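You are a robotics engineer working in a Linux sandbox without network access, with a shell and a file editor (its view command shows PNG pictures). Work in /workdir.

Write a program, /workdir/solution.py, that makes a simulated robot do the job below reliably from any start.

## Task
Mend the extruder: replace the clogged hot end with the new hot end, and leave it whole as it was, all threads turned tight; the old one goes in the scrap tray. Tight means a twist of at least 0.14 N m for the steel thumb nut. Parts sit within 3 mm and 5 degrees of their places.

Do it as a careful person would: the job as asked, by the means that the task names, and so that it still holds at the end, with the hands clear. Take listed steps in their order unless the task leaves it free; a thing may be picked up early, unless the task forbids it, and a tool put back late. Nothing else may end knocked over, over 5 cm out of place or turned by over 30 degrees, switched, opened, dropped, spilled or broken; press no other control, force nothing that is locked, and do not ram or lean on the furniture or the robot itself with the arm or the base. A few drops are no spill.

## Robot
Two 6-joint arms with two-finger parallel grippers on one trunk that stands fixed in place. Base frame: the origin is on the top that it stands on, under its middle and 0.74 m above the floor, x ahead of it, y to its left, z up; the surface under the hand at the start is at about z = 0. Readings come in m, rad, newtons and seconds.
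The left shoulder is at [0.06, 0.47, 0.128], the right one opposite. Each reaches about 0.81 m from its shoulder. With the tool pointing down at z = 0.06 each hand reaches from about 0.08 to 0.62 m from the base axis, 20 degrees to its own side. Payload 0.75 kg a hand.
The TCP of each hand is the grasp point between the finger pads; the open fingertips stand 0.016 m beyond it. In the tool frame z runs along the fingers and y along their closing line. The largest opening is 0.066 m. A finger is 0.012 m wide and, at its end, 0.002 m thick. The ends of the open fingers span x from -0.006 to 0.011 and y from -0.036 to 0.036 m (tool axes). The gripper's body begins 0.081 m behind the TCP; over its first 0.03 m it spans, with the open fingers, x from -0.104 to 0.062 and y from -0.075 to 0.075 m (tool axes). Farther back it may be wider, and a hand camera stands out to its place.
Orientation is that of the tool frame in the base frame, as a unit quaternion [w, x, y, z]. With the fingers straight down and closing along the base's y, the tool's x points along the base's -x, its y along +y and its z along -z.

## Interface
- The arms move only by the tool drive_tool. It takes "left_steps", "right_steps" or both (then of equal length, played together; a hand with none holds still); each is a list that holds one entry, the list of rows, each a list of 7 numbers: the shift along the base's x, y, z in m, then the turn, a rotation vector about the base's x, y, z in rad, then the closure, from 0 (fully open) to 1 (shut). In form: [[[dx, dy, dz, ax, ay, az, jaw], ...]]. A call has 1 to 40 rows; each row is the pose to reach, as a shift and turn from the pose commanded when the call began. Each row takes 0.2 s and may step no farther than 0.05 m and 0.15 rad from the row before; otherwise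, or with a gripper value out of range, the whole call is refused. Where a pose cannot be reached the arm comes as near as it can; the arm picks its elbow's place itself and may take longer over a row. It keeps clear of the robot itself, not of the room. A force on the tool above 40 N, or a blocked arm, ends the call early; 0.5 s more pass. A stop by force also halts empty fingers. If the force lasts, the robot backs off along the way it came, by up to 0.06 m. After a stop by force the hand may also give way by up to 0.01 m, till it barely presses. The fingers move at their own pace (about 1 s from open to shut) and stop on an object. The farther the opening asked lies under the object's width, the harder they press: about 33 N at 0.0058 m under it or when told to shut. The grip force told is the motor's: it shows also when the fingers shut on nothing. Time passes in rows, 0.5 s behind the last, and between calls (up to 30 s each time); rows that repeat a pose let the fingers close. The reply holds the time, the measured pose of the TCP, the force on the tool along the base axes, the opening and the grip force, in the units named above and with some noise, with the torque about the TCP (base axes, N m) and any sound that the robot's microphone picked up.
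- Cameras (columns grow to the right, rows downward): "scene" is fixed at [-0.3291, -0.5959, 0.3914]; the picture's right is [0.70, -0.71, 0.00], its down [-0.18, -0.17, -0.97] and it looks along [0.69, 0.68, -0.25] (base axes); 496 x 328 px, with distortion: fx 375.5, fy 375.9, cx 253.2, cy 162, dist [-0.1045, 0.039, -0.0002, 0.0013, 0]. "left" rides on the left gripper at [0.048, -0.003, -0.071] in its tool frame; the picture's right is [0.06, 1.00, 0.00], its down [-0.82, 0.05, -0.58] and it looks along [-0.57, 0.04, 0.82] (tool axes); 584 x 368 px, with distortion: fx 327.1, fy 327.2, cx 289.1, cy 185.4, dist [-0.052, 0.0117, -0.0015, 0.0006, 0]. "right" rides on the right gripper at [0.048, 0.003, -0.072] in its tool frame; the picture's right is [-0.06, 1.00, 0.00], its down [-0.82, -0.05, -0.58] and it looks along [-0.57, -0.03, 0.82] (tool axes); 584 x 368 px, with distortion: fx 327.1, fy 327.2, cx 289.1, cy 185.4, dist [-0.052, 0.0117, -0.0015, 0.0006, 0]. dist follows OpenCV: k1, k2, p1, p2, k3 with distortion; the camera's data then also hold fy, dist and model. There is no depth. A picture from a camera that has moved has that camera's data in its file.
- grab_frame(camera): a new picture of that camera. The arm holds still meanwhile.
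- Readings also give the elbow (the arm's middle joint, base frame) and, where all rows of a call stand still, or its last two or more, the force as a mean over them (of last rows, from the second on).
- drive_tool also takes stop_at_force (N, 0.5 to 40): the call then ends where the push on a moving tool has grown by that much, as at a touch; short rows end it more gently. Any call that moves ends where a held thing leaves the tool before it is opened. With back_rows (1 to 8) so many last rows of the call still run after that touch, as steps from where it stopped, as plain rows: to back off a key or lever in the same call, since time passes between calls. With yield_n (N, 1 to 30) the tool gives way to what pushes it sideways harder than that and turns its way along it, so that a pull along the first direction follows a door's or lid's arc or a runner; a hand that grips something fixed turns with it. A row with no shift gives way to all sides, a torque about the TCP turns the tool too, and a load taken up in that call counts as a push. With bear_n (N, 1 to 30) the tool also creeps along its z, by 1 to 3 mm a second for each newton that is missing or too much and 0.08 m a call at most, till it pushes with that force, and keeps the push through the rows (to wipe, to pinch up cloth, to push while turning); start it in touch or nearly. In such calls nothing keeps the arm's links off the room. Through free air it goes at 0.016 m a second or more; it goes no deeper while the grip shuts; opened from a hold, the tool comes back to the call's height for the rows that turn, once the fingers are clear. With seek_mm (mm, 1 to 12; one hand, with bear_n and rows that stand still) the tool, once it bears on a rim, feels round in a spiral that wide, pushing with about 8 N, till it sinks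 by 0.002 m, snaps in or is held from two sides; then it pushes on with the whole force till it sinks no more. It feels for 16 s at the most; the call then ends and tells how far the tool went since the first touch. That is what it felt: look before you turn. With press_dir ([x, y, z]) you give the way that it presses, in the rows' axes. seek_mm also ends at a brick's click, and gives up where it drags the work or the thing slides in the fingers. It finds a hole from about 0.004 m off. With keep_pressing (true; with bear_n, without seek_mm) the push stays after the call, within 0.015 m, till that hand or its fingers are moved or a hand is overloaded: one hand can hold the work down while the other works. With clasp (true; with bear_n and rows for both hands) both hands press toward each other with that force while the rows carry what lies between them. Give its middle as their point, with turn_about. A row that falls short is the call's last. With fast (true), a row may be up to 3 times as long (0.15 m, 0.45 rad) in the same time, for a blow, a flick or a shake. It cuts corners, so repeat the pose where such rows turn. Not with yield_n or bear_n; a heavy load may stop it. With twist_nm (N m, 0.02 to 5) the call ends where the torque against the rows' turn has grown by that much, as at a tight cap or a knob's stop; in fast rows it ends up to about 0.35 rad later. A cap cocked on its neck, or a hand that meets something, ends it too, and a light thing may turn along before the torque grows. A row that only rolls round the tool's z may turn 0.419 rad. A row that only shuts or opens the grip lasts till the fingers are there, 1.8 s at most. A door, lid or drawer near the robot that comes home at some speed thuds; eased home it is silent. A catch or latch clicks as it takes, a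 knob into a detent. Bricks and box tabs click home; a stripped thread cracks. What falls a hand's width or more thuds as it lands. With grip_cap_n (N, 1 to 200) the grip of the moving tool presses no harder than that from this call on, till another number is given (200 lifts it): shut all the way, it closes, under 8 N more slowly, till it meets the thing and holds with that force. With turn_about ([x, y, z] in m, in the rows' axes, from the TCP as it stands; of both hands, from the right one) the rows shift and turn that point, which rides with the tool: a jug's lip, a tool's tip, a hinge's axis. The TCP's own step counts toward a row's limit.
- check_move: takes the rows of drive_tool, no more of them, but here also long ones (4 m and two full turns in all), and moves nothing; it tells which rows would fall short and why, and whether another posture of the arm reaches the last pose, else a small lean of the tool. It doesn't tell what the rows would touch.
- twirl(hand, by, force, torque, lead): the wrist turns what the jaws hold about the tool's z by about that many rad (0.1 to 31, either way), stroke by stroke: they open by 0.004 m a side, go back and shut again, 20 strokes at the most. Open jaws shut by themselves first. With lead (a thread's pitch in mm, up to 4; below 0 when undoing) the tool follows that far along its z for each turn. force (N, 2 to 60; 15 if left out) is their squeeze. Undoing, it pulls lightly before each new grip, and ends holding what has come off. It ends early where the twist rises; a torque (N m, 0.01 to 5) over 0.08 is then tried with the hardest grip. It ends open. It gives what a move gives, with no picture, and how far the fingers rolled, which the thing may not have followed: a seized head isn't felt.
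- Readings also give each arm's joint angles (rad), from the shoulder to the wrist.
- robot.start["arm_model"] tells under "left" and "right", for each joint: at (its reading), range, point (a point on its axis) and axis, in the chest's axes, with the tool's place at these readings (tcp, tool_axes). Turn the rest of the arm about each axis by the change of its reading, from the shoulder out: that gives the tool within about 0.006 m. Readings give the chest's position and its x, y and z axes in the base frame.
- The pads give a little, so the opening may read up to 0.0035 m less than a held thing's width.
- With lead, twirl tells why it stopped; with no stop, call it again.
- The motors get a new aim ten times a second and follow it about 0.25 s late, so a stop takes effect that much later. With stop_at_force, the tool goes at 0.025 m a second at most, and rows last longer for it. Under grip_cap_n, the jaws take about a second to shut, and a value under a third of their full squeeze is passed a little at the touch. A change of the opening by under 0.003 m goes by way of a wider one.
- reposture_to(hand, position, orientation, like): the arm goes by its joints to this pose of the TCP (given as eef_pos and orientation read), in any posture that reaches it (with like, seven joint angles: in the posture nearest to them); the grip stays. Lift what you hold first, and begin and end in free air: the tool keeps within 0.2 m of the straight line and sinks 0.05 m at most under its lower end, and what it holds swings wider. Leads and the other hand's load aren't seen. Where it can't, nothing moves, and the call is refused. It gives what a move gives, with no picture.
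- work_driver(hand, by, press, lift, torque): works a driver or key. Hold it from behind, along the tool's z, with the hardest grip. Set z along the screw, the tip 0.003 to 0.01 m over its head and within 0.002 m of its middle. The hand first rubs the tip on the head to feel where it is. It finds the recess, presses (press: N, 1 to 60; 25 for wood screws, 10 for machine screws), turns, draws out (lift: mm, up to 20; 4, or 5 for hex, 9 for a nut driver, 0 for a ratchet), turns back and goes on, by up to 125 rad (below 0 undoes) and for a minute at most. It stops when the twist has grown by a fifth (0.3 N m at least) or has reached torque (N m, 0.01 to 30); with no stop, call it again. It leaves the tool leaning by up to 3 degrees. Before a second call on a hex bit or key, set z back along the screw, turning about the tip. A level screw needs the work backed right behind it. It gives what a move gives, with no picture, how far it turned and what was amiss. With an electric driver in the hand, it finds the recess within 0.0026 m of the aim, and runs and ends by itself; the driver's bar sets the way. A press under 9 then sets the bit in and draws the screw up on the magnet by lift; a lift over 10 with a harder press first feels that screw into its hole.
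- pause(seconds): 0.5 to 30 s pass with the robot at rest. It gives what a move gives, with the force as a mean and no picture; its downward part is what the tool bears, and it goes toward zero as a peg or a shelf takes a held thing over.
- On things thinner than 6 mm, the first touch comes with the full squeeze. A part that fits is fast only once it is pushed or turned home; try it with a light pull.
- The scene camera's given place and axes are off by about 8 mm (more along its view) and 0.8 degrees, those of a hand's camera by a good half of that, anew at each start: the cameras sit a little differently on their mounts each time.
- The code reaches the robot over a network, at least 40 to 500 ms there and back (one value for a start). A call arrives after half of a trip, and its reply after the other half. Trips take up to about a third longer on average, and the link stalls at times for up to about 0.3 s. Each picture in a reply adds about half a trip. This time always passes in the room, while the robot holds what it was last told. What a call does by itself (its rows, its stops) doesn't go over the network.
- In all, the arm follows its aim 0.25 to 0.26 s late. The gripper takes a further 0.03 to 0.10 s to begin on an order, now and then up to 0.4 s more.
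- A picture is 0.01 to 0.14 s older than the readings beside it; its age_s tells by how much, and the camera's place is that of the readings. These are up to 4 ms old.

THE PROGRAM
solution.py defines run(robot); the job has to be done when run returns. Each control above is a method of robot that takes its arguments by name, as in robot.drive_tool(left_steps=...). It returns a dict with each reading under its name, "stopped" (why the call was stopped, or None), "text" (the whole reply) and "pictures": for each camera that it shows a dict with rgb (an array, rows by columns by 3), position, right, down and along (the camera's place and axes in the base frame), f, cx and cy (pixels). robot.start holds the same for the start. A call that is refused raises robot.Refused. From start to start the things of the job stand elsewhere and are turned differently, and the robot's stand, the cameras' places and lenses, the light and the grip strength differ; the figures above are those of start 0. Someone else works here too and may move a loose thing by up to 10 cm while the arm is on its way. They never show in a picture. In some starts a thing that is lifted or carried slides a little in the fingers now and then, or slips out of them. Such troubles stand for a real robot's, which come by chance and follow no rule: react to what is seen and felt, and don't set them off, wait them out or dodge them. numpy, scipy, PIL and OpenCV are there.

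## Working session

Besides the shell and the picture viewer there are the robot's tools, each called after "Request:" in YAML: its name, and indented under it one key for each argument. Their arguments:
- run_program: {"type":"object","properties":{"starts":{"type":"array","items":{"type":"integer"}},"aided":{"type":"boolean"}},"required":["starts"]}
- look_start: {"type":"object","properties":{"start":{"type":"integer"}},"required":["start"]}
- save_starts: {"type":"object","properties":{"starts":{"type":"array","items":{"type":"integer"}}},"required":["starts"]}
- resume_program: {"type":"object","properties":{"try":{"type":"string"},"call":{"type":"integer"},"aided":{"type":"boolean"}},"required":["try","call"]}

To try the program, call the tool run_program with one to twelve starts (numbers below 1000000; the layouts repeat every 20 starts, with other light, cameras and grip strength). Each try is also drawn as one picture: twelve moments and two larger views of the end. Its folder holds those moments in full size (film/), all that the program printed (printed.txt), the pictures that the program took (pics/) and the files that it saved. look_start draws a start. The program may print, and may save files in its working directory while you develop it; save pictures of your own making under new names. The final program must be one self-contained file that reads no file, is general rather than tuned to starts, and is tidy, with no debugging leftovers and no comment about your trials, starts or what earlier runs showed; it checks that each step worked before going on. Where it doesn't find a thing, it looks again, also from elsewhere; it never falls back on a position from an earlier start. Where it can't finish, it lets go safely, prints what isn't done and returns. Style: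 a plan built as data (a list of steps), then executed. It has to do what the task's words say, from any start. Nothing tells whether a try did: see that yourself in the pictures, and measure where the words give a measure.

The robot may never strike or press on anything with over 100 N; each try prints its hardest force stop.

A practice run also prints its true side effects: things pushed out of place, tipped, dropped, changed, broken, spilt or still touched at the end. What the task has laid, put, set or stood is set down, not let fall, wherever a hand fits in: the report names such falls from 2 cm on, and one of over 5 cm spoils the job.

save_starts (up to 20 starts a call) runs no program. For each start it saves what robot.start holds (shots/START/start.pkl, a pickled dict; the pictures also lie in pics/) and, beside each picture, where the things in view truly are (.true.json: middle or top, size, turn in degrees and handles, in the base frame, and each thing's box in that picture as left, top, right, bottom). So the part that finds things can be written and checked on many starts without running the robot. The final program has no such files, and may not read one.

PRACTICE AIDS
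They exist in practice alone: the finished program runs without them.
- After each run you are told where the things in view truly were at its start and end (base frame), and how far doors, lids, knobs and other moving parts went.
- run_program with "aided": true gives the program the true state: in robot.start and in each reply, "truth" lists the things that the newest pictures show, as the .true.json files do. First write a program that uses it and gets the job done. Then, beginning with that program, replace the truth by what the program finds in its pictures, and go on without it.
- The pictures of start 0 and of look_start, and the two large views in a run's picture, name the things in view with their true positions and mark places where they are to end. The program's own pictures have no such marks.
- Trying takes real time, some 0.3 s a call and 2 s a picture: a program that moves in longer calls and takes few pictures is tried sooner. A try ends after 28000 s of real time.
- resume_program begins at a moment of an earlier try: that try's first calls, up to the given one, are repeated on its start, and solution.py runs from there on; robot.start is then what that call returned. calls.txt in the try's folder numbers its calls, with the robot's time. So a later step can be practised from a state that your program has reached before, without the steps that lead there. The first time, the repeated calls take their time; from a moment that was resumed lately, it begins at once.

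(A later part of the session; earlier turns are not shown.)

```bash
        hand.creep(shifted(seat, -8 * MM * UP) @ inverse(part.pose), 6 * MM)
        #DEV note('lowered', mmdeg(part.off_seat()))
        if part.off_seat()[2] > 4 * MM:
            raise Trouble("the " + name + " sticks above its seat")
        release(scene, part)
    if not seated(part):
        raise Trouble("the " + name + " doesn't sit right")
    part.pose = part.seat


def put_on_nut(scene, name):
    part = scene.parts[name]
    if not part.found:
        find(scene, part)
    if not part.holder and part.near_seat():
        hand, height = come_to_nut(scene, part, -STROKE / 2)
    else:
        fetch(scene, part, part.turned(part.seat)[::6])
        hand, height = start_thread(scene, part), 3.5 * MM
    screw_down(hand, part, height)
    back_off(hand, BESIDE_MOTOR)
    hand.set_opening(FULL_OPENING)
    view = hand.look()
    if not (scene.sight_stand(view) and spot(scene, view, part) and seated(part)):
        raise Trouble("the " + name + " is not down on the motor unit")
    if part.twist < TIGHT + 0.02:
        raise Trouble("the " + name + " is not tight")
    part.pose = part.seat


def clear_hands(scene):
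    for hand in scene.hands:
        park(scene, hand)


PLAN = [("find the extruder", find_extruder),
        ("calibrate the right hand", calibrate, "right"),
        ("calibrate the left hand", calibrate, "left"),
        ("find the tray and the new hot end", survey),
        ("take off the right nut", take_off_nut, "right nut"),
        ("take off the left nut", take_off_nut, "left nut"),
        ("take off the motor unit", take_off, "motor unit"),
        ("take off the clamp plate", take_off, "clamp plate"),
        ("lay the clogged hot end in the scrap tray", scrap, "clogged hot end"),
        ("put in the new hot end", put_on, "new hot end"),
        ("put on the clamp plate", put_on, "clamp plate"),
        ("put on the motor unit", put_on, "motor unit"),
        ("screw on the right nut", put_on_nut, "right nut"),
        ("screw on the left nut", put_on_nut, "left nut"),
        ("take the hands away", clear_hands)]
ATTEMPTS = 4


def get_clear(scene):
    """After trouble, lifts a held part off whatever it touches, and draws empty fingers back."""
    for hand in scene.hands:
        if hand.parked:
            continue
        hand.relax()
        part = hand.load
        if part:
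            rise = part.rise + 10 * MM - part.off_seat()[2] if part.near_seat() else 15 * MM
            if hand.creep(shifted(hand.tool(), rise * UP), 9 * MM) < 9 * MM:
                continue
            hand.relax()
            hand.let_go().found = False
        if clearance(scene, hand, hand.q, hand.opening, berth=WIDE_BERTH) < 1 or hand.closure == 1:
            back_off(hand, min(max(hand.opening + 7 * MM * (hand.closure == 1), BESIDE_MOTOR), FULL_OPENING))


def safely(action, *arguments):
    """Runs the action; gives what went wrong, or None."""
    try:
        action(*arguments)
    except (Trouble, arguments[0].robot.Refused) as trouble:
        #DEV note('TROUBLE', action.__name__, trouble); print('trouble', arguments[0].robot.n, action.__name__, str(trouble)[:100])
        return str(trouble)
    return None


def give_up(scene):
    for hand in scene.hands:
        if hand.load:
            safely(set_aside, scene, hand.load)
        safely(park, scene, hand)


def run(robot):
    #DEV robot = Tape(robot)
    scene = Scene(robot)
    for number, (title, action, *arguments) in enumerate(PLAN):
        #DEV note('=====', title, robot.n); keep(scene, number)
        for _ in range(ATTEMPTS):
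            trouble = safely(action, scene, *arguments)
            if trouble is None:
                break
            safely(get_clear, scene)
        else:
            give_up(scene)
            print("Stopped, because " + trouble + ". Not done: " + "; ".join(step[0] for step in PLAN[number:]) + ".")
            return
    print("The extruder is mended.")
E
python - <<'E'
def sub(f,a,b,n=1):
    s=open(f).read();assert a in s,(f,a);open(f,'w').write(s.replace(a,b,n))
sub('/workdir/src/f_scene.py','''        self.parts["new hot end"].pose, self.parts["new hot end"].found = None, False
        self.stand, self.rack, self.tray = Thing("stand", STAND, np.eye(4)), Thing("rack", RACK), Thing("tray", TRAY)
        self.things = [self.stand, self.rack, self.tray, *self.parts.values()]
''','''        self.stand, self.rack, self.tray = Thing("stand", STAND), Thing("rack", RACK), Thing("tray", TRAY)
        self.things = [self.stand, self.rack, self.tray, *self.parts.values()]
''')
sub('/workdir/src/f_scene.py','''        super().__init__(name, solids, seat, **rest)
        self.seat, self.rise, self.grips, self.grip, self.round = seat, rise * MM, grips, None, round_
''','''        super().__init__(name, solids, **rest)
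        self.seat, self.rise, self.grips, self.round = seat, rise * MM, grips, round_
        self.grip, self.twist = None, 0.0
''')
sub('/workdir/src/f_scene.py','''        bodies = [(thing.solids, T @ thing.pose) for thing in [self.stand] + built]
''','''        bodies = [(STAND, T)] + [(part.solids, T @ part.seat) for part in built]
''')
sub('/workdir/src/f_scene.py','''        return [part for part in self.parts.values() if part.found and not part.holder and part.near_seat()]
''','''        return [part for part in self.parts.values() if self.untouched and part.name != "new hot end"]
''')
sub('/workdir/src/f_scene.py','self.built() if self.untouched else []','self.built()')
sub('/workdir/src/f_scene.py','''    def add_robot(self):
        base = self.calibration.base()
''','''    def take_frame(self, T):
        """Makes the frame of the stand, which stands at T, the frame of the job."""
        base = inverse(T) @ self.calibration.base()
        self.calibration.state[24:] = [base[0, 3], base[1, 3], heading(base[:3, 0])]
        base = self.calibration.base()
        self.stand.pose, self.stand.found = np.eye(4), True
        for part in self.built():
            part.pose, part.found = part.seat, True
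''')
sub('/workdir/src/h_looking.py','''            base = inverse(T) @ scene.calibration.base()
            scene.calibration.state[24:] = [base[0, 3], base[1, 3], heading(base[:3, 0])]
            T = view.hand.tool(view.q) @ inverse(view.tool) @ T
            for thing in [scene.stand, *scene.parts.values()]:
                thing.found = thing.name != "new hot end"
            scene.sight_stand(view.hand.place(view), T)
            scene.add_robot()
''','''            scene.take_frame(T)
            T = view.hand.tool(view.q) @ inverse(view.tool) @ T
            scene.sight_stand(view.hand.place(view), T)
''')
E
cat >> dev/hook.py <<'E'

def keep(sc,number):
    """pickles what is known before each step (for offline work)"""
    _pk.dump(dict(n=sc.robot.n,state=sc.calibration.state,cov=sc.calibration.covariance,room=sc.room,untouched=sc.untouched,
        things=[(t.name,t.pose,t.found,t.box) for t in sc.things],hands=[(h.q,h.aim,h.sag,h.closure,h.parked,h.opening) for h in sc.hands]),open('known%02d.pkl'%number,'wb'))
E
sed -i 's/    if isinstance(self.robot,Tape):/    if isinstance(self.robot,Tape) and view.rgb is not self.blank.rgb:/' dev/hook.py
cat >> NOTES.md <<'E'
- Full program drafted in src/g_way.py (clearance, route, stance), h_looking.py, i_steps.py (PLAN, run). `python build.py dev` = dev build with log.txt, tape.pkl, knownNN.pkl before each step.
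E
python build.py dev && python -c "exec(open('solution.py').read())"
```

```text
1894 lines
```

Request:
run_program:
  starts: [4,10,0]

```text
start 4: the program ran to its end; ended at 380 s after 165 calls; force stops 0; side effects: ex drive is still touched; picture: runs/014_start4/film.png
truly, at the start (base frame, m): new hot end middle [0.121, 0.032, 0.011], turned 64.0 degrees; clamp plate middle [0.248, 0.01, 0.086], turned -90.0 degrees; motor unit middle [0.25, 0.01, 0.117], turned -90.0 degrees; steel thumb nut middle [0.252, 0.062, 0.104], turned -90.0 degrees; steel thumb nut middle [0.252, -0.042, 0.104], turned -90.0 degrees; clogged hot end middle [0.24, 0.01, 0.06], turned -90.0 degrees; scrap tray middle [0.237, 0.282, 0.018], turned -94.0 degrees; extruder leaflet middle [0.508, -0.059, 0.133], turned -92.0 degrees
truly, at the end (base frame, m): new hot end middle [0.121, 0.032, 0.011], turned 64.0 degrees; clamp plate middle [0.248, 0.009, 0.086], turned -90.0 degrees; motor unit middle [0.251, 0.009, 0.117], turned -90.0 degrees; steel thumb nut middle [0.252, 0.062, 0.104], turned 112.0 degrees; steel thumb nut middle [0.13, -0.106, 0.006], turned -162.0 degrees; clogged hot end middle [0.24, 0.01, 0.06], turned -90.0 degrees; scrap tray middle [0.237, 0.282, 0.018], turned -94.0 degrees; extruder leaflet middle [0.508, -0.059, 0.133], turned -92.0 degrees; yellow filament spool middle [0.55, -0.49, 0.03], turned -65.0 degrees
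trouble 160 take_off_nut the left arm stopped: out of reach
trouble 162 get_clear the left arm cannot move straight there
trouble 162 take_off_nut there is no free way for the left hand
trouble 163 get_clear the left arm cannot move straight there
trouble 163 take_off_nut there is no free way for the left hand
trouble 164 get_clear the left arm cannot move straight there
trouble 164 take_off_nut there is no free way for the left hand
trouble 165 get_clear the left arm cannot move straight there
trouble 165 park the left hand cannot make way
Stopped, because there is no free way for the left hand. Not done: take off the left nut; take off the motor unit; take off the clamp plate; lay the clogged hot end in the scrap tray; put in the new hot end; put on the clamp plate; put on the motor unit; screw on the right nut; screw on the left nut; take the hands away.

start 10: the program ran to its end; ended at 396 s after 158 calls; force stops 0; side effects: ex drive is still touched; picture: runs/014_start10/film.png
truly, at the start (base frame, m): new hot end middle [0.126, -0.01, 0.011], turned 66.0 degrees; clamp plate middle [0.248, 0.01, 0.086], turned -90.0 degrees; motor unit middle [0.25, 0.01, 0.117], turned -90.0 degrees; steel thumb nut middle [0.252, 0.062, 0.104], turned -90.0 degrees; steel thumb nut middle [0.252, -0.042, 0.104], turned -90.0 degrees; clogged hot end middle [0.24, 0.01, 0.06], turned -90.0 degrees; scrap top [0.229, 0.179, 0.004], turned -90.0 degrees; scrap tray middle [0.229, 0.179, 0.018], turned -90.0 degrees; extruder leaflet middle [0.491, -0.065, 0.133], turned -101.0 degrees
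truly, at the end (base frame, m): new hot end middle [0.126, -0.01, 0.011], turned 66.0 degrees; clamp plate middle [0.248, 0.009, 0.086], turned -90.0 degrees; motor unit middle [0.251, 0.009, 0.117], turned -90.0 degrees; steel thumb nut middle [0.252, 0.062, 0.104], turned 111.0 degrees; steel thumb nut middle [0.11, -0.109, 0.006], turned -162.0 degrees; clogged hot end middle [0.24, 0.01, 0.06], turned -90.0 degrees; scrap top [0.229, 0.179, 0.004], turned -90.0 degrees; scrap tray middle [0.229, 0.179, 0.018], turned -90.0 degrees; extruder leaflet middle [0.491, -0.065, 0.133], turned -101.0 degrees; yellow filament spool middle [0.55, -0.49, 0.03], turned -65.0 degrees
trouble 151 take_off_nut the left arm stopped: out of reach
trouble 153 get_clear the left arm cannot move straight there
trouble 153 take_off_nut there is no free way for the left hand
trouble 155 get_clear the left arm cannot move straight there
trouble 155 take_off_nut there is no free way for the left hand
trouble 156 get_clear the left arm cannot move straight there
trouble 156 take_off_nut there is no free way for the left hand
trouble 158 get_clear the left arm cannot move straight there
trouble 158 park the left hand cannot make way
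Stopped, because there is no free way for the left hand. Not done: take off the left nut; take off the motor unit; take off the clamp plate; lay the clogged hot end in the scrap tray; put in the new hot end; put on the clamp plate; put on the motor unit; screw on the right nut; screw on the left nut; take the hands away.

start 0: the program ran to its end; ended at 804 s after 340 calls; force stops 1, the hardest at 40 N; side effects: none; picture: runs/014_start0/film.png
truly, at the start (base frame, m): new hot end middle [0.186, -0.222, 0.011], turned 174.0 degrees; clamp plate middle [0.298, -0.09, 0.086], turned -90.0 degrees; motor unit middle [0.3, -0.09, 0.117], turned -90.0 degrees; steel thumb nut middle [0.302, -0.038, 0.104], turned -90.0 degrees; steel thumb nut middle [0.302, -0.142, 0.104], turned -90.0 degrees; clogged hot end middle [0.29, -0.09, 0.06], turned -90.0 degrees; scrap tray middle [0.255, 0.145, 0.018], turned -72.0 degrees; extruder leaflet middle [0.529, 0.034, 0.133], turned -88.0 degrees
truly, at the end (base frame, m): new hot end middle [0.141, -0.224, 0.011], turned 29.0 degrees; clamp plate middle [-0.021, -0.164, 0.006], turned -30.0 degrees; motor unit middle [0.481, -0.312, 0.025], turned -120.0 degrees; steel thumb nut middle [0.101, -0.127, 0.006], turned 164.0 degrees; steel thumb nut middle [0.162, -0.086, 0.006], turned 179.0 degrees; clogged hot end middle [0.235, 0.142, 0.015], turned -10.0 degrees; scrap top [0.25, 0.146, 0.004], turned -70.0 degrees; scrap tray middle [0.25, 0.146, 0.018], turned -70.0 degrees
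trouble 274 scrap the clogged hot end doesn't lie right in the fingers
trouble 317 put_on the right arm stopped: stopped in row 4 (right hand): the force on the tool passed its limit at 40 N
trouble 320 put_on there is no room to put the new hot end
trouble 323 put_on there is no room to put the new hot end
trouble 326 put_on there is no room to put the new hot end
Stopped, because there is no room to put the new hot end. Not done: put in the new hot end; put on the clamp plate; put on the motor unit; screw on the right nut; screw on the left nut; take the hands away.
```

```bash
cd /workdir && ls && wc -l src/*.py
```

```text
build.py
dev
lay.py
pics
runs
shots
solution.py
src
start0
   94 src/a_head.py
   86 src/b_solid.py
   82 src/c_shapes.py
  231 src/d_vision.py
  310 src/e_arm.py
  286 src/f_scene.py
  190 src/g_way.py
  128 src/h_looking.py
  443 src/i_steps.py
 1850 total
```

```bash
cd /workdir && cat src/a_head.py src/b_solid.py src/c_shapes.py
```

```text
"""Replaces the clogged hot end of the extruder and puts the extruder together again.

The job is a list of steps (PLAN, at the end of this file).  Every part is found by fitting
a model of its edges to the pictures of the hand cameras.  The same fits tell how the hands
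truly stand, which the joint readings give only roughly.
"""
from copy import copy
from functools import lru_cache

import cv2
import numpy as np
from scipy.spatial.transform import Rotation

MM = 0.001
DEG = np.pi / 180
UP = np.array([0.0, 0.0, 1.0])


# ---------------------------------------------------------------- poses (4 x 4 matrices)

def rot(vector):
    return cv2.Rodrigues(np.array(vector, float))[0]


def rotvec(matrix):
    return Rotation.from_matrix(matrix).as_rotvec()


def square(axes):
    """The rotation whose columns are nearest to these three axes."""
    u, _, vt = np.linalg.svd(np.array(axes, float).T)
    return u @ vt


def pose(place=(0, 0, 0), axes=None):
    T = np.eye(4)
    T[:3, 3] = place
    if axes is not None:
        T[:3, :3] = axes
    return T


def place_mm(x, y, z, yaw=0.0, pitch=0.0):
    """A pose from millimetres and degrees."""
    return pose(np.array([x, y, z]) * MM, rot([0, 0, yaw * DEG]) @ rot([0, pitch * DEG, 0]))


def inverse(T):
    return pose(-T[:3, :3].T @ T[:3, 3], T[:3, :3].T)


def carry(T, points):
    return np.asarray(points, float) @ T[:3, :3].T + T[:3, 3]


def shifted(T, shift):
    return pose(T[:3, 3] + shift, T[:3, :3])


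def nudge(twist, centre):
    """The motion that turns by twist[3:] about centre and shifts by twist[:3]."""
    R = rot(twist[3:])
    return pose(centre - R @ centre + twist[:3], R)


def between(A, B):
    """Shift and turn, along the base axes, that lead from pose A to pose B."""
    return np.r_[B[:3, 3] - A[:3, 3], rotvec(B[:3, :3] @ A[:3, :3].T)]


def moved(T, twist):
    return pose(T[:3, 3] + twist[:3], rot(twist[3:]) @ T[:3, :3])


def norm(vector):
    return float(np.linalg.norm(vector))


def unit(vector):
    return np.asarray(vector, float) / max(norm(vector), 1e-12)


def heading(vector):
    return float(np.arctan2(vector[1], vector[0]))


def wrap(angle):
    return (angle + np.pi) % (2 * np.pi) - np.pi


def spread(shift_mm, turn_deg):
    """Standard deviations of a pose, from one or three values for each half."""
    return np.r_[np.broadcast_to(shift_mm, 3) * MM, np.broadcast_to(turn_deg, 3) * DEG]


# ---------------------------------------------------------------- shapes (given in mm)

TABLE, WOOD, BURNT, ORANGE, BLACK, STEEL, WHITE, BLUE, BRASS, RED, SOOT, FINGER, ANY, HIDDEN = range(14)


class Solid:
    """A convex body, lofted through rings of points."""

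    def __init__(self, rings, side, ends=None):
        rings = np.asarray(rings, float) * MM
        k, n, _ = rings.shape
        self.rings, self.corners = rings, rings.reshape(-1, 3)
        index = np.arange(k * n).reshape(k, n)
        after = np.roll(index, -1, 1)
        quads = np.stack([index[:-1], after[:-1], after[1:], index[1:]], -1).reshape(-1, 4)
        q = self.corners[quads]
        caps = [np.cross(r - r.mean(0), np.roll(r, -1, 0) - r.mean(0)).sum(0) for r in rings[[0, -1]]]
        normals = np.vstack([np.cross(q[:, 2] - q[:, 0], q[:, 3] - q[:, 1]), caps])
        centres = np.vstack([q.mean(1), rings[[0, -1]].mean(1)])
        normals *= np.sign(((centres - self.corners.mean(0)) * normals).sum(1))[:, None]
        self.normals = normals / np.linalg.norm(normals, axis=1)[:, None]
        self.offsets = (self.normals * centres).sum(1)
        ends = side if ends is None else ends
        self.material = np.r_[np.resize(side, (k - 1) * n), ends, ends]
        face = index[:-1]
        stack = np.vstack([np.full(n, (k - 1) * n), face, np.full(n, (k - 1) * n + 1)])
        self.edges = np.c_[np.r_[index.ravel(), face.ravel()], np.r_[after.ravel(), index[1:].ravel()]]
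        self.edge_faces = np.c_[np.r_[stack[:-1].ravel(), face.ravel()],
                                np.r_[stack[1:].ravel(), np.roll(face, 1, 1).ravel()]]

    def entry(self, eye, rays):
        """For each ray, how far along it the body begins (inf if it misses) and the material there."""
        gap = self.offsets - self.normals @ eye
        rate = rays @ self.normals.T
        with np.errstate(divide="ignore", invalid="ignore"):
            t = gap / rate
        enter = np.where(rate < 0, t, -np.inf)
        near = enter.max(1)
        far = np.where(rate >= 0, t, np.inf).min(1)
        return np.where((near < far) & (far > 0), near, np.inf), self.material[enter.argmax(1)]

    def gap(self, points):
        """A lower bound of each point's distance from the body."""
        return (points @ self.normals.T - self.offsets).max(1)

    def skin(self, spacing):
        """Points all over the surface."""
        middles = np.broadcast_to(self.rings.mean(1, keepdims=True), self.rings.shape)
        rings, points = [middles[0], *self.rings, middles[-1]], []
        for low, high in zip(rings, rings[1:]):
            for ring in np.linspace(low, high, 2 + int(np.linalg.norm(high - low, axis=1).max() / spacing)):
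                after = np.roll(ring, -1, 0)
                points += list(np.linspace(ring, after, 2 + int(np.linalg.norm(after - ring, axis=1).max() / spacing)))
        return np.vstack(points)


def cloud(solids, spacing):
    """Points on the surfaces of the solids, about so far apart; of close neighbours the outermost is kept."""
    points = np.vstack([solid.skin(spacing) for solid in solids])
    points = points[np.argsort(-np.linalg.norm(points - points.mean(0), axis=1))]
    return points[np.unique(np.rint(points / spacing), axis=0, return_index=True)[1]]


def board(x, y, z, side, ends=None, corner=0.0, steps=4):
    """A box over three ranges; its upright edges may be rounded."""
    points = []
    for i, (sx, sy) in enumerate([(1, 1), (0, 1), (0, 0), (1, 0)]):
        centre = np.array([x[sx] - (2 * sx - 1) * corner, y[sy] - (2 * sy - 1) * corner])
        for a in np.linspace(i, i + 1, steps if corner else 1) * np.pi / 2:
            points.append(centre + corner * np.array([np.cos(a), np.sin(a)]))
    return Solid([[[*p, h] for p in points] for h in z], side, ends)


def turned(profile, side, ends=None, at=(0, 0), sides=24):
    """A turned body about an upright axis, from (radius, height) pairs."""
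    a = np.arange(sides) * 2 * np.pi / sides
    grow = 1 + (np.pi / sides) ** 2 / 3
    return Solid([np.c_[at[0] + grow * r * np.cos(a), at[1] + grow * r * np.sin(a), np.full(sides, h)]
                  for r, h in profile], side, ends)


def hole(radius, height, at=(0, 0), material=ANY):
    """The mouth of a hole, as a patch on the face that it pierces."""
    return turned([(radius, height - 0.02), (radius, height + 0.02)], material, at=at, sides=20)



def chamfered(x, half, z, cut, material):
    """A bar along x with its four long edges cut."""
    ring = [(-half, z[0] + cut), (cut - half, z[0]), (half - cut, z[0]), (half, z[0] + cut),
            (half, z[1] - cut), (half - cut, z[1]), (cut - half, z[1]), (-half, z[1] - cut)]
    return Solid([[[end, *p] for p in ring] for end in x], material)


def bench(x, foot, inner, outer):
    """A plywood bench, 80 mm high, of a foot, two walls and a top."""
    return ([board(x, (-foot, foot), (0, 4), BURNT, WOOD, 2, 2), board(x, (-outer, outer), (70, 80), BURNT, WOOD, 2, 2)]
            + [board(x, y, (4, 70), [WOOD, BURNT], WOOD) for y in ((-outer, -inner), (inner, outer))])


def hot_end(body, collar, heater, nozzle):
    """Its origin is under the collar; z points to the stub."""
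    return [turned([(6.4, -26.2), (9, -23.6), (9, 0)], body), turned([(14, 0), (14, 5)], collar),
            turned([(6, 5), (6, 18), (5, 19)], body), turned([(2, -36.6), (2, -26.2)], ANY, sides=12),
            turned([(5.2, -50.3), (7.7, -47.8), (7.7, -37.6), (6.7, -36.6)], heater),
            turned([(0.7, -59.5), (3.8, -56.2), (3.8, -50.3)], nozzle, sides=16)]


def fingers(opening, material=HIDDEN, margin=0.0):
    """The two fingers in the tool frame."""
    h, m, solids = opening / 2 / MM, margin, []
    for s in (-1, 1):
        rings = [[(front + m, s * (h + inner - m), z), (back - m, s * (h + inner - m), z),
                  (back - m, s * (h + outer + m), z), (front + m, s * (h + outer + m), z)]
                 for front, back, inner, outer, z in ((19.5, -21.4, 5.5, 26.3, -40), (8.4, -1.5, -0.07, 1.57, 15.4 + m))]
        solids += [Solid(np.array(rings) + [0.07 * s, 0.72, -0.16 * s], material),
                   board((-40, 23), sorted((s * (h + 8), s * (h + 60))), (-70, -36), HIDDEN)]
    return solids


def leaflet(ends):
    """The wedge that the leaning leaflet takes up; its foot lies along y."""
    side = [(0, 0), (LEAFLET_DEPTH, 0), (LEAFLET_DEPTH, LEAFLET_HEIGHT), (LEAFLET_DEPTH - 8, LEAFLET_HEIGHT)]
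    return [Solid([[(x, y, z) for x, z in side] for y in ends], HIDDEN)]


STUDS = [(2, -52), (2, 52)]
SOCKET = (-10, 0)
STUD_TOP = 107.5
STAND = (bench((-38, 34), 88, 62, 72) + [hole(9.6, 80, SOCKET)]
         + [turned([(2, 80), (2, STUD_TOP - 1.3), (0.9, STUD_TOP)], ANY, at=at, sides=10) for at in STUDS])
RACK = bench((-22, 22), 61, 35, 45) + [hole(9.6, 80, (0, y)) for y in (-20, 20)]
TRAY = ([board((-72, 72), (-52, 52), (0, 4), RED, corner=10)]
        + [board((-65, 65), y, (4, 35), RED) for y in ((-55, -50), (50, 55))]
        + [board(x, (-45, 45), (4, 35), RED) for x in ((-75, -70), (70, 75))]
        + [turned([(8, 4), (8, 35)], RED, at=(x, y), sides=8) for x in (-65, 65) for y in (-45, 45)])
PLATE = [board((-27, 27), (-64, 64), (0, 12), ORANGE, corner=3), hole(7, 12, (-8, 0)),
         *(hole(2.6, 12, (4, y)) for _, y in STUDS)]
KNOB = (-10, 0, 49.5)
MOTOR = [board((-24, 26), (-64, 64), (0, 6), BLACK, corner=3), board((-20, 0), (-17, 17), (6, 42), BLACK),
         *(chamfered(x, 17.5, (7, 41.7), 3, m) for x, m in (((0, 6), STEEL), ((6, 21), BLACK), ((21, 27), STEEL))),
         turned([(3.9, 42), (3.9, KNOB[2] - 1), (2.9, KNOB[2])], BLUE, at=KNOB[:2], sides=16),
         board((-27.5, -20), (-16, 16), (17.5, 34), HIDDEN)]
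NUT = [turned([(9.9, 0), (9.9, 12)], ANY, STEEL), hole(2.6, 12)]
NEW_HOT_END = hot_end(WHITE, STEEL, ORANGE, BRASS)
OLD_HOT_END = hot_end(ANY, ANY, SOOT, SOOT)
LEAFLET_WIDTH, LEAFLET_DEPTH, LEAFLET_HEIGHT = 420, 193, 265
TRUNK = [turned([(52, 0), (52, 55), (34, 118)], HIDDEN, sides=12),
         Solid([np.array([[-25, -22, 0], [25, -22, 0], [25, 22, 0], [-25, 22, 0]]) + [x, 0, z]
                for x, z in ((0, 100), (-190, 500))], HIDDEN)]
TABLE_TOP = [board((-900, 900), (-900, 900), (-20, 0), TABLE)]
ARM_FOOT = [turned([(115, 0), (115, 30)], HIDDEN, sides=12), turned([(75, 30), (75, 170)], HIDDEN, sides=12)]

# Colours are ranges of (brightness, red - green, blue - green), as logarithms and less the table's own.
TABLE_TINT = (4.9, -0.15, -0.18)
COLOURS = {TABLE: ((-0.8, -0.06, -0.06), (0.3, 0.05, 0.05)),
           WOOD: ((-1.0, 0.22, -0.35), (0.4, 0.42, -0.08)),
           BURNT: ((-2.5, 0.15, -0.13), (-1.1, 0.5, 0.2)),
           ORANGE: ((-1.0, 0.6, -1.2), (0.2, 1.0, -0.38)),
           BLACK: ((-2.2, 0.08, 0.05), (-0.62, 0.25, 0.25)),
           STEEL: ((-0.6, 0.08, 0.03), (0.7, 0.25, 0.2)),
           WHITE: ((-0.1, 0.12, 0.05), (0.8, 0.26, 0.18)),
           BLUE: ((-1.0, -0.7, 0.45), (0.1, -0.1, 1.0)),
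           BRASS: ((-1.2, 0.25, -1.3), (0.3, 0.6, -0.4)),
           RED: ((-1.3, 0.7, -0.2), (0.1, 1.4, 0.15)),
           SOOT: ((-2.5, 0.1, -0.3), (-0.5, 0.6, 0.2)),
           FINGER: ((-2.5, 0.05, -0.05), (-0.6, 0.25, 0.2))}
```

```bash
cd /workdir && cat src/e_arm.py
```

```text
# ---------------------------------------------------------------- the arms

JOINTS = [0, 1, 3, 4, 5, 6]
PLAY = np.array([3.0, 12.5, 6.5, 2.5, 3.5, 2.5]) * 1e-3    # how far a joint trails its command, in rad
FINE = [1, 3, 4, 5]
FRICTION = np.array([24.0, 24.0, 11.0])                    # force readings beyond these, in N, mean a contact
FULL_OPENING = 66 * MM
DOWN = np.diag([-1.0, 1.0, -1.0])


class Trouble(Exception):
    """A step didn't work."""


class Chain:
    """The kinematics of an arm, in the base frame."""

    def __init__(self, model, chest):
        self.start, self.limits = np.array(model["at"])[JOINTS], np.array(model["range"])[JOINTS]
        self.points = carry(chest, np.array(model["point"])[JOINTS])
        self.axes = np.array([chest[:3, :3] @ unit(model["axis"][j]) for j in JOINTS])
        self.tool = chest @ pose(model["tcp"], square(model["tool_axes"]))

    def forward(self, q):
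        """The tool's pose, and a point on and the direction of each joint's axis."""
        R, t, points, axes = np.eye(3), np.zeros(3), np.empty((6, 3)), np.empty((6, 3))
        for i in range(6):
            points[i], axes[i] = R @ self.points[i] + t, R @ self.axes[i]
            R = R @ rot(self.axes[i] * (q[i] - self.start[i]))
            t = points[i] - R @ self.points[i]
        return pose(t, R) @ self.tool, points, axes

    def solve(self, T, q):
        """The joint angles next to q that give this pose, or None."""
        for _ in range(30):
            now, points, axes = self.forward(q)
            error = between(now, T)
            if np.abs(error).max() < 1e-5:
                return q
            J = np.vstack([np.cross(axes, now[:3, 3] - points).T, axes.T])
            step = np.linalg.solve(J.T @ J + 1e-6 * np.eye(6), J.T @ error)
            q = q + step / max(1.0, np.abs(step).max() / 0.5)
        return None

    def posture(self, T):
        """The joint angles for this pose with the elbow up and the wrist bent down, or None."""
        wrist = carry(T, [0, 0, -norm(self.tool[:3, 3] - self.points[4])])
        swing = wrap(heading(wrist - self.points[1]) - heading(self.points[4] - self.points[1]))
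        q = np.array([self.start[0] + swing * self.axes[0, 2], 0.0, 1.4, 0.0, 1.4, 0.0])
        now, _, axes = self.forward(q)
        q[5] = between(now, T)[3:] @ axes[5]
        q = self.solve(T, q)
        if q is not None and wrap(q[4]) < 0:
            q = np.r_[q[:3], q[3] + np.pi, -q[4], q[5] + np.pi]
        return None if q is None else wrap(q)

    def easy(self, q):
        """Whether the joints are clear of their stops, the elbow bent and the wrist not straight."""
        return (q is not None and (q > self.limits[:, 0] + 0.04).all() and (q < self.limits[:, 1] - 0.04).all()
                and q[2] > 0.35 and q[4] > 0.3)


class Calibration:
    """A Kalman filter for the base's place beside the stand, and each arm's joint offsets and camera mount.

    The stand's frame is the frame of the whole job: x across it, y along it, z up from the table.
    """

    def __init__(self):
        arm = np.r_[np.array([1, 1, 1, 3, 3, 3]) * DEG, spread(4.5, 0.45)]
        self.state = np.zeros(27)
        self.covariance = np.diag(np.r_[arm, arm, 0.05, 0.05, 0.2] ** 2)

    def base(self, state=None):
        x, y, turn = (self.state if state is None else state)[24:]
        return pose([x, y, 0], rot(turn * UP))

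    def loosen(self, first, travel):
        """Allows for the offsets to change a little as an arm moves."""
        index = np.arange(first, first + 6)
        self.covariance[index, index] += (0.02 * DEG) ** 2 + (0.12 * DEG) ** 2 * np.abs(travel).mean()

    def expect(self, motion, centre, state=None):
        """The twist of motion(state) about the centre, and its derivative by the state."""
        def twist(x):
            M = motion(x)
            return np.r_[carry(M, centre) - centre, rotvec(M[:3, :3])]
        state = self.state if state is None else state
        value = twist(state)
        return value, np.array([twist(state + step) - value for step in np.eye(27) * 1e-4]).T / 1e-4

    def doubt(self, motion, centre):
        H = self.expect(motion, centre)[1]
        return np.sqrt(np.diag(H @ self.covariance @ H.T))

    def learn(self, motion, fit, floor):
        """Takes in a fit, which would have found motion(state) for the true state."""
        state = self.state
        for _ in range(3):
            value, H = self.expect(motion, fit.centre, state)
            total = H @ self.covariance @ H.T + fit.covariance + np.diag(floor ** 2)
            gain = self.covariance @ H.T @ np.linalg.inv(total)
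            state = self.state + gain @ (fit.twist - value + H @ (state - self.state))
        self.state, self.covariance = state, self.covariance - gain @ total @ gain.T


class Hand:
    """An arm with its gripper and camera. Joint angles are as read; poses are true ones, in the stand's frame."""

    def __init__(self, robot, side, calibration):
        start = robot.start
        self.robot, self.side, self.calibration = robot, side, calibration
        self.first = 0 if side == "left" else 12
        self.outward = 1 if side == "left" else -1
        self.chain = Chain(start["arm_model"][side], pose(start["chest position"], square(start["chest axes"])))
        self.given_mount = inverse(self.chain.tool) @ camera_pose(start["pictures"][side])
        self.q, self.closure, self.load, self.parked = self.chain.start, 0.0, None, False
        self.blank = View(start["pictures"][side])
        self.read(start)
        commanded = self.chain.tool.copy()
        if norm(rotvec(commanded[:3, :3] @ DOWN)) < 3 * DEG:
            commanded[:3, :3] = DOWN
        self.aim, self.sag = self.q, self.chain.solve(commanded, self.q) - self.q

    def tool(self, q=None, state=None):
        state = self.calibration.state if state is None else state
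        q = (self.q if q is None else q) + state[self.first:self.first + 6]
        return self.calibration.base(state) @ self.chain.forward(q)[0]

    def skeleton(self, q):
        """Where the shoulder, the elbow and the wrist are."""
        points = self.chain.forward(q + self.calibration.state[self.first:self.first + 6])[1]
        return carry(self.calibration.base(), points[[1, 2, 4]])

    def mount(self, state=None):
        state = self.calibration.state if state is None else state
        return moved(self.given_mount, state[self.first + 6:self.first + 12])

    def joints(self, T, near=None):
        """The readings at which the tool has the pose T, or None where that is not within easy reach."""
        offsets, T = self.calibration.state[self.first:self.first + 6], inverse(self.calibration.base()) @ T
        q = self.chain.posture(T) if near is None else self.chain.solve(T, near + offsets)
        return q - offsets if q is not None and self.chain.easy(q - offsets) else None

    def line(self, T, start=None, step=8 * MM):
        """Joint angles along the straight way to the pose T, or None."""
        path = [self.q if start is None else start]
        origin = self.tool(path[0])
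        way = between(origin, T)
        for part in np.linspace(0, 1, 2 + int(max(norm(way[:3]) / step, norm(way[3:]) / 0.12)))[1:]:
            path.append(self.joints(moved(origin, way * part), path[-1]))
            if path[-1] is None:
                return None
        return path[1:]

    def read(self, reply):
        w, x, y, z = reply[self.side + "_orientation"]
        T = pose(reply[self.side + "_eef_pos"], Rotation.from_quat([x, y, z, w]).as_matrix())
        rough = np.array(reply[self.side + "_joint angles"])[JOINTS]
        q = self.chain.solve(T, rough)
        q = rough if q is None else q
        self.calibration.loosen(self.first, q - self.q)
        self.q, self.opening = q, reply[self.side + "_gripper_width"]
        self.force = np.array(reply[self.side + "_force"])
        return reply

    def send(self, aims, closure=None, **options):
        """Commands these joint angles, one set to a row; tells whether all were run or an option stopped them."""
        self.closure, self.parked = self.closure if closure is None else closure, False
        for first in range(0, len(aims), 40):
            origin = self.chain.forward(self.aim + self.sag)[0]
            rows = [[*map(float, between(origin, self.chain.forward(aim + self.sag)[0])), self.closure]
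                    for aim in aims[first:first + 40]]
            reply = self.read(self.robot.drive_tool(**{self.side + "_steps": [rows]}, **options))
            stop = reply["stopped"] or ("out of reach" if "out of reach" in reply["text"] else "")
            self.aim = self.q - self.sag if stop else aims[first + len(rows) - 1]
            if stop and "torque" not in stop:
                raise Trouble("the " + self.side + " arm stopped: " + stop)
            if self.load and self.opening < self.load.grip.width - 5 * MM:
                part = self.let_go()
                part.found = False
                raise Trouble("the " + part.name + " slipped out of the fingers")
            if stop:
                return False
        return True

    def let_go(self):
        """Notes that the part in the hand stays where it is now."""
        part, self.load = self.load, None
        part.pose, part.holder = self.tool() @ part.pose, None
        return part

    def follow(self, path, free=True):
        """Moves through the joint angles of the path, with each joint led by its play.

        In free air the command then stands in the middle of the play, wherever the arm has got to.
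        """
        aims, side, last = [], np.zeros(6), self.q if free else self.aim
        for q in path:
            moving = np.abs(q - last) > 0.0006
            side, last = np.where(moving, np.sign(q - last), side), np.where(moving, q, last)
            aims.append(q + side * PLAY)
        self.send(self.in_steps([self.aim] + aims) + [aims[-1]] * 2 + [path[-1]])
        if free:
            if norm(self.force / FRICTION) > 1 and norm(between(self.tool(), self.tool(self.aim))[:3]) > 2 * MM:
                self.relax()
                raise Trouble("the " + self.side + " hand met something")
            self.aim, self.sag = self.q, self.sag + self.aim - self.q

    def straight(self, T, free=True):
        path = self.line(T)
        if path is None:
            raise Trouble("the " + self.side + " arm cannot move straight there")
        self.follow(path, free)

    def creep(self, T, slack=5 * MM):
        """Goes straight to T in short moves till the tool stays behind; gives the distance that is left."""
        path, way = self.line(T, step=5 * MM), unit(T[:3, 3] - self.tool()[:3, 3])
        if path is None:
            raise Trouble("the " + self.side + " arm cannot move straight there")
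        for first in range(0, len(path), 2):
            self.follow(path[first:first + 2], free=False)
            #DEV note('   creep', mmdeg(between(self.tool(), self.tool(self.aim))))
            if between(self.tool(), self.tool(self.aim))[:3] @ way > slack:
                break
        return between(self.tool(), T)[:3] @ way

    def in_steps(self, aims):
        """The same way, with more rows where one would be too long."""
        poses, rows = [self.chain.forward(q)[0] for q in aims], []
        for a, b, A, B in zip(aims, aims[1:], poses, poses[1:]):
            way = between(A, B)
            n = 1 + int(max(norm(way[:3]) / 0.035, norm(way[3:]) / 0.125, np.abs(b - a).max() / 0.16))
            rows += [a + (b - a) * k / n for k in range(1, n + 1)]
        return rows

    def rates(self, point):
        """How a point that rides on the tool shifts and turns with each joint."""
        _, points, axes = self.chain.forward(self.q + self.calibration.state[self.first:self.first + 6])
        base = self.calibration.base()
        axes = axes @ base[:3, :3].T
        return np.vstack([np.cross(axes, carry(self.tool(), point) - carry(base, points)).T, axes.T])

    def settle(self, T, point=(0, 0, 0), within=0.4 * MM, tries=10):
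        """Corrects the pose in free air, and gives the error that is left at this point of the tool.

        The last millimetres are left to the shoulder and the wrist, while friction holds the other joints still.
        """
        point, scale, sag = np.asarray(point, float), np.array([1, 1, 0.4, 0, 0, 0.05]), self.sag
        for attempt in range(tries + 1):
            error = between(self.tool() @ pose(point), T @ pose(point))
            #DEV note('   settle', mmdeg(error))
            upright = norm(error[3:5]) < (0.7 + 0.15 * attempt) * DEG
            if upright and norm(error * scale) < within or attempt == tries:
                return error
            rates, step = self.rates(point)[:, FINE] * scale[:, None], np.zeros(6)
            step[FINE] = np.linalg.solve(rates.T @ rates + 1e-4 * np.eye(4), rates.T @ (error * scale))
            step[FINE] *= np.linalg.norm(rates, axis=0) * np.abs(step[FINE]) > 0.45 * within
            try:
                if norm(error[:3]) > 3 * MM or not upright or np.abs(step).max() > 1.5 * DEG:
                    self.straight(T)
                else:
                    self.follow([self.q + 0.8 * step])
            except Trouble:
                self.aim, self.sag = self.aim + self.sag - sag, sag
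                raise

    def spin(self, angle, point, rise=0.0, step=0.38, **options):
        """Rolls the tool about its z through a point of it; anticlockwise, seen from the wrist, if positive."""
        start, aims = self.chain.forward(self.aim + self.sag)[0], [self.aim]
        for part in np.linspace(0, 1, 2 + int(abs(angle) / step))[1:]:
            T = start @ nudge(np.array([0, 0, -rise, 0, 0, -angle]) * part, np.asarray(point, float))
            aims.append(self.chain.solve(T, aims[-1] + self.sag) - self.sag)
        return self.send(aims[1:], **options)

    def lean(self, rise):
        """Commands the tool up or down by the shoulder alone; gives how far it stays behind."""
        step, height = np.zeros(6), self.tool()[2, 3] + rise
        step[1] = rise / self.rates(np.zeros(3))[2, 1]
        aim = np.where(step == 0, self.aim, self.q + step + np.sign(step) * PLAY)
        self.send(self.in_steps([self.aim, (self.aim + aim) / 2, aim, aim]))
        return (height - self.tool()[2, 3]) * np.sign(rise)

    def relax(self):
        """Takes the push off whatever the tool touches."""
        self.send(self.in_steps([self.aim, self.q]))

    def set_opening(self, opening):
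        closure = float(np.clip(1 - opening / FULL_OPENING, 0, 1))
        if closure != self.closure:
            self.send([self.aim] * 2, closure)

    def look(self):
        view = View(self.robot.grab_frame(camera=self.side)["pictures"][self.side])
        q = self.chain.solve(view.pose @ inverse(self.given_mount), self.q)
        view.hand, view.q, view.opening = self, self.q if q is None else q, self.opening
        return self.place(view)

    def imagine(self, q):
        """A view with the camera's place at these joint angles, to tell what it could show."""
        view = copy(self.blank)
        view.hand, view.q, view.opening = self, q, self.opening if self.load else FULL_OPENING
        return self.place(view)

    def place(self, view):
        """Gives the view the pose that the calibration now says."""
        view.tool = self.tool(view.q)
        view.pose = view.tool @ self.mount()
        return view
```

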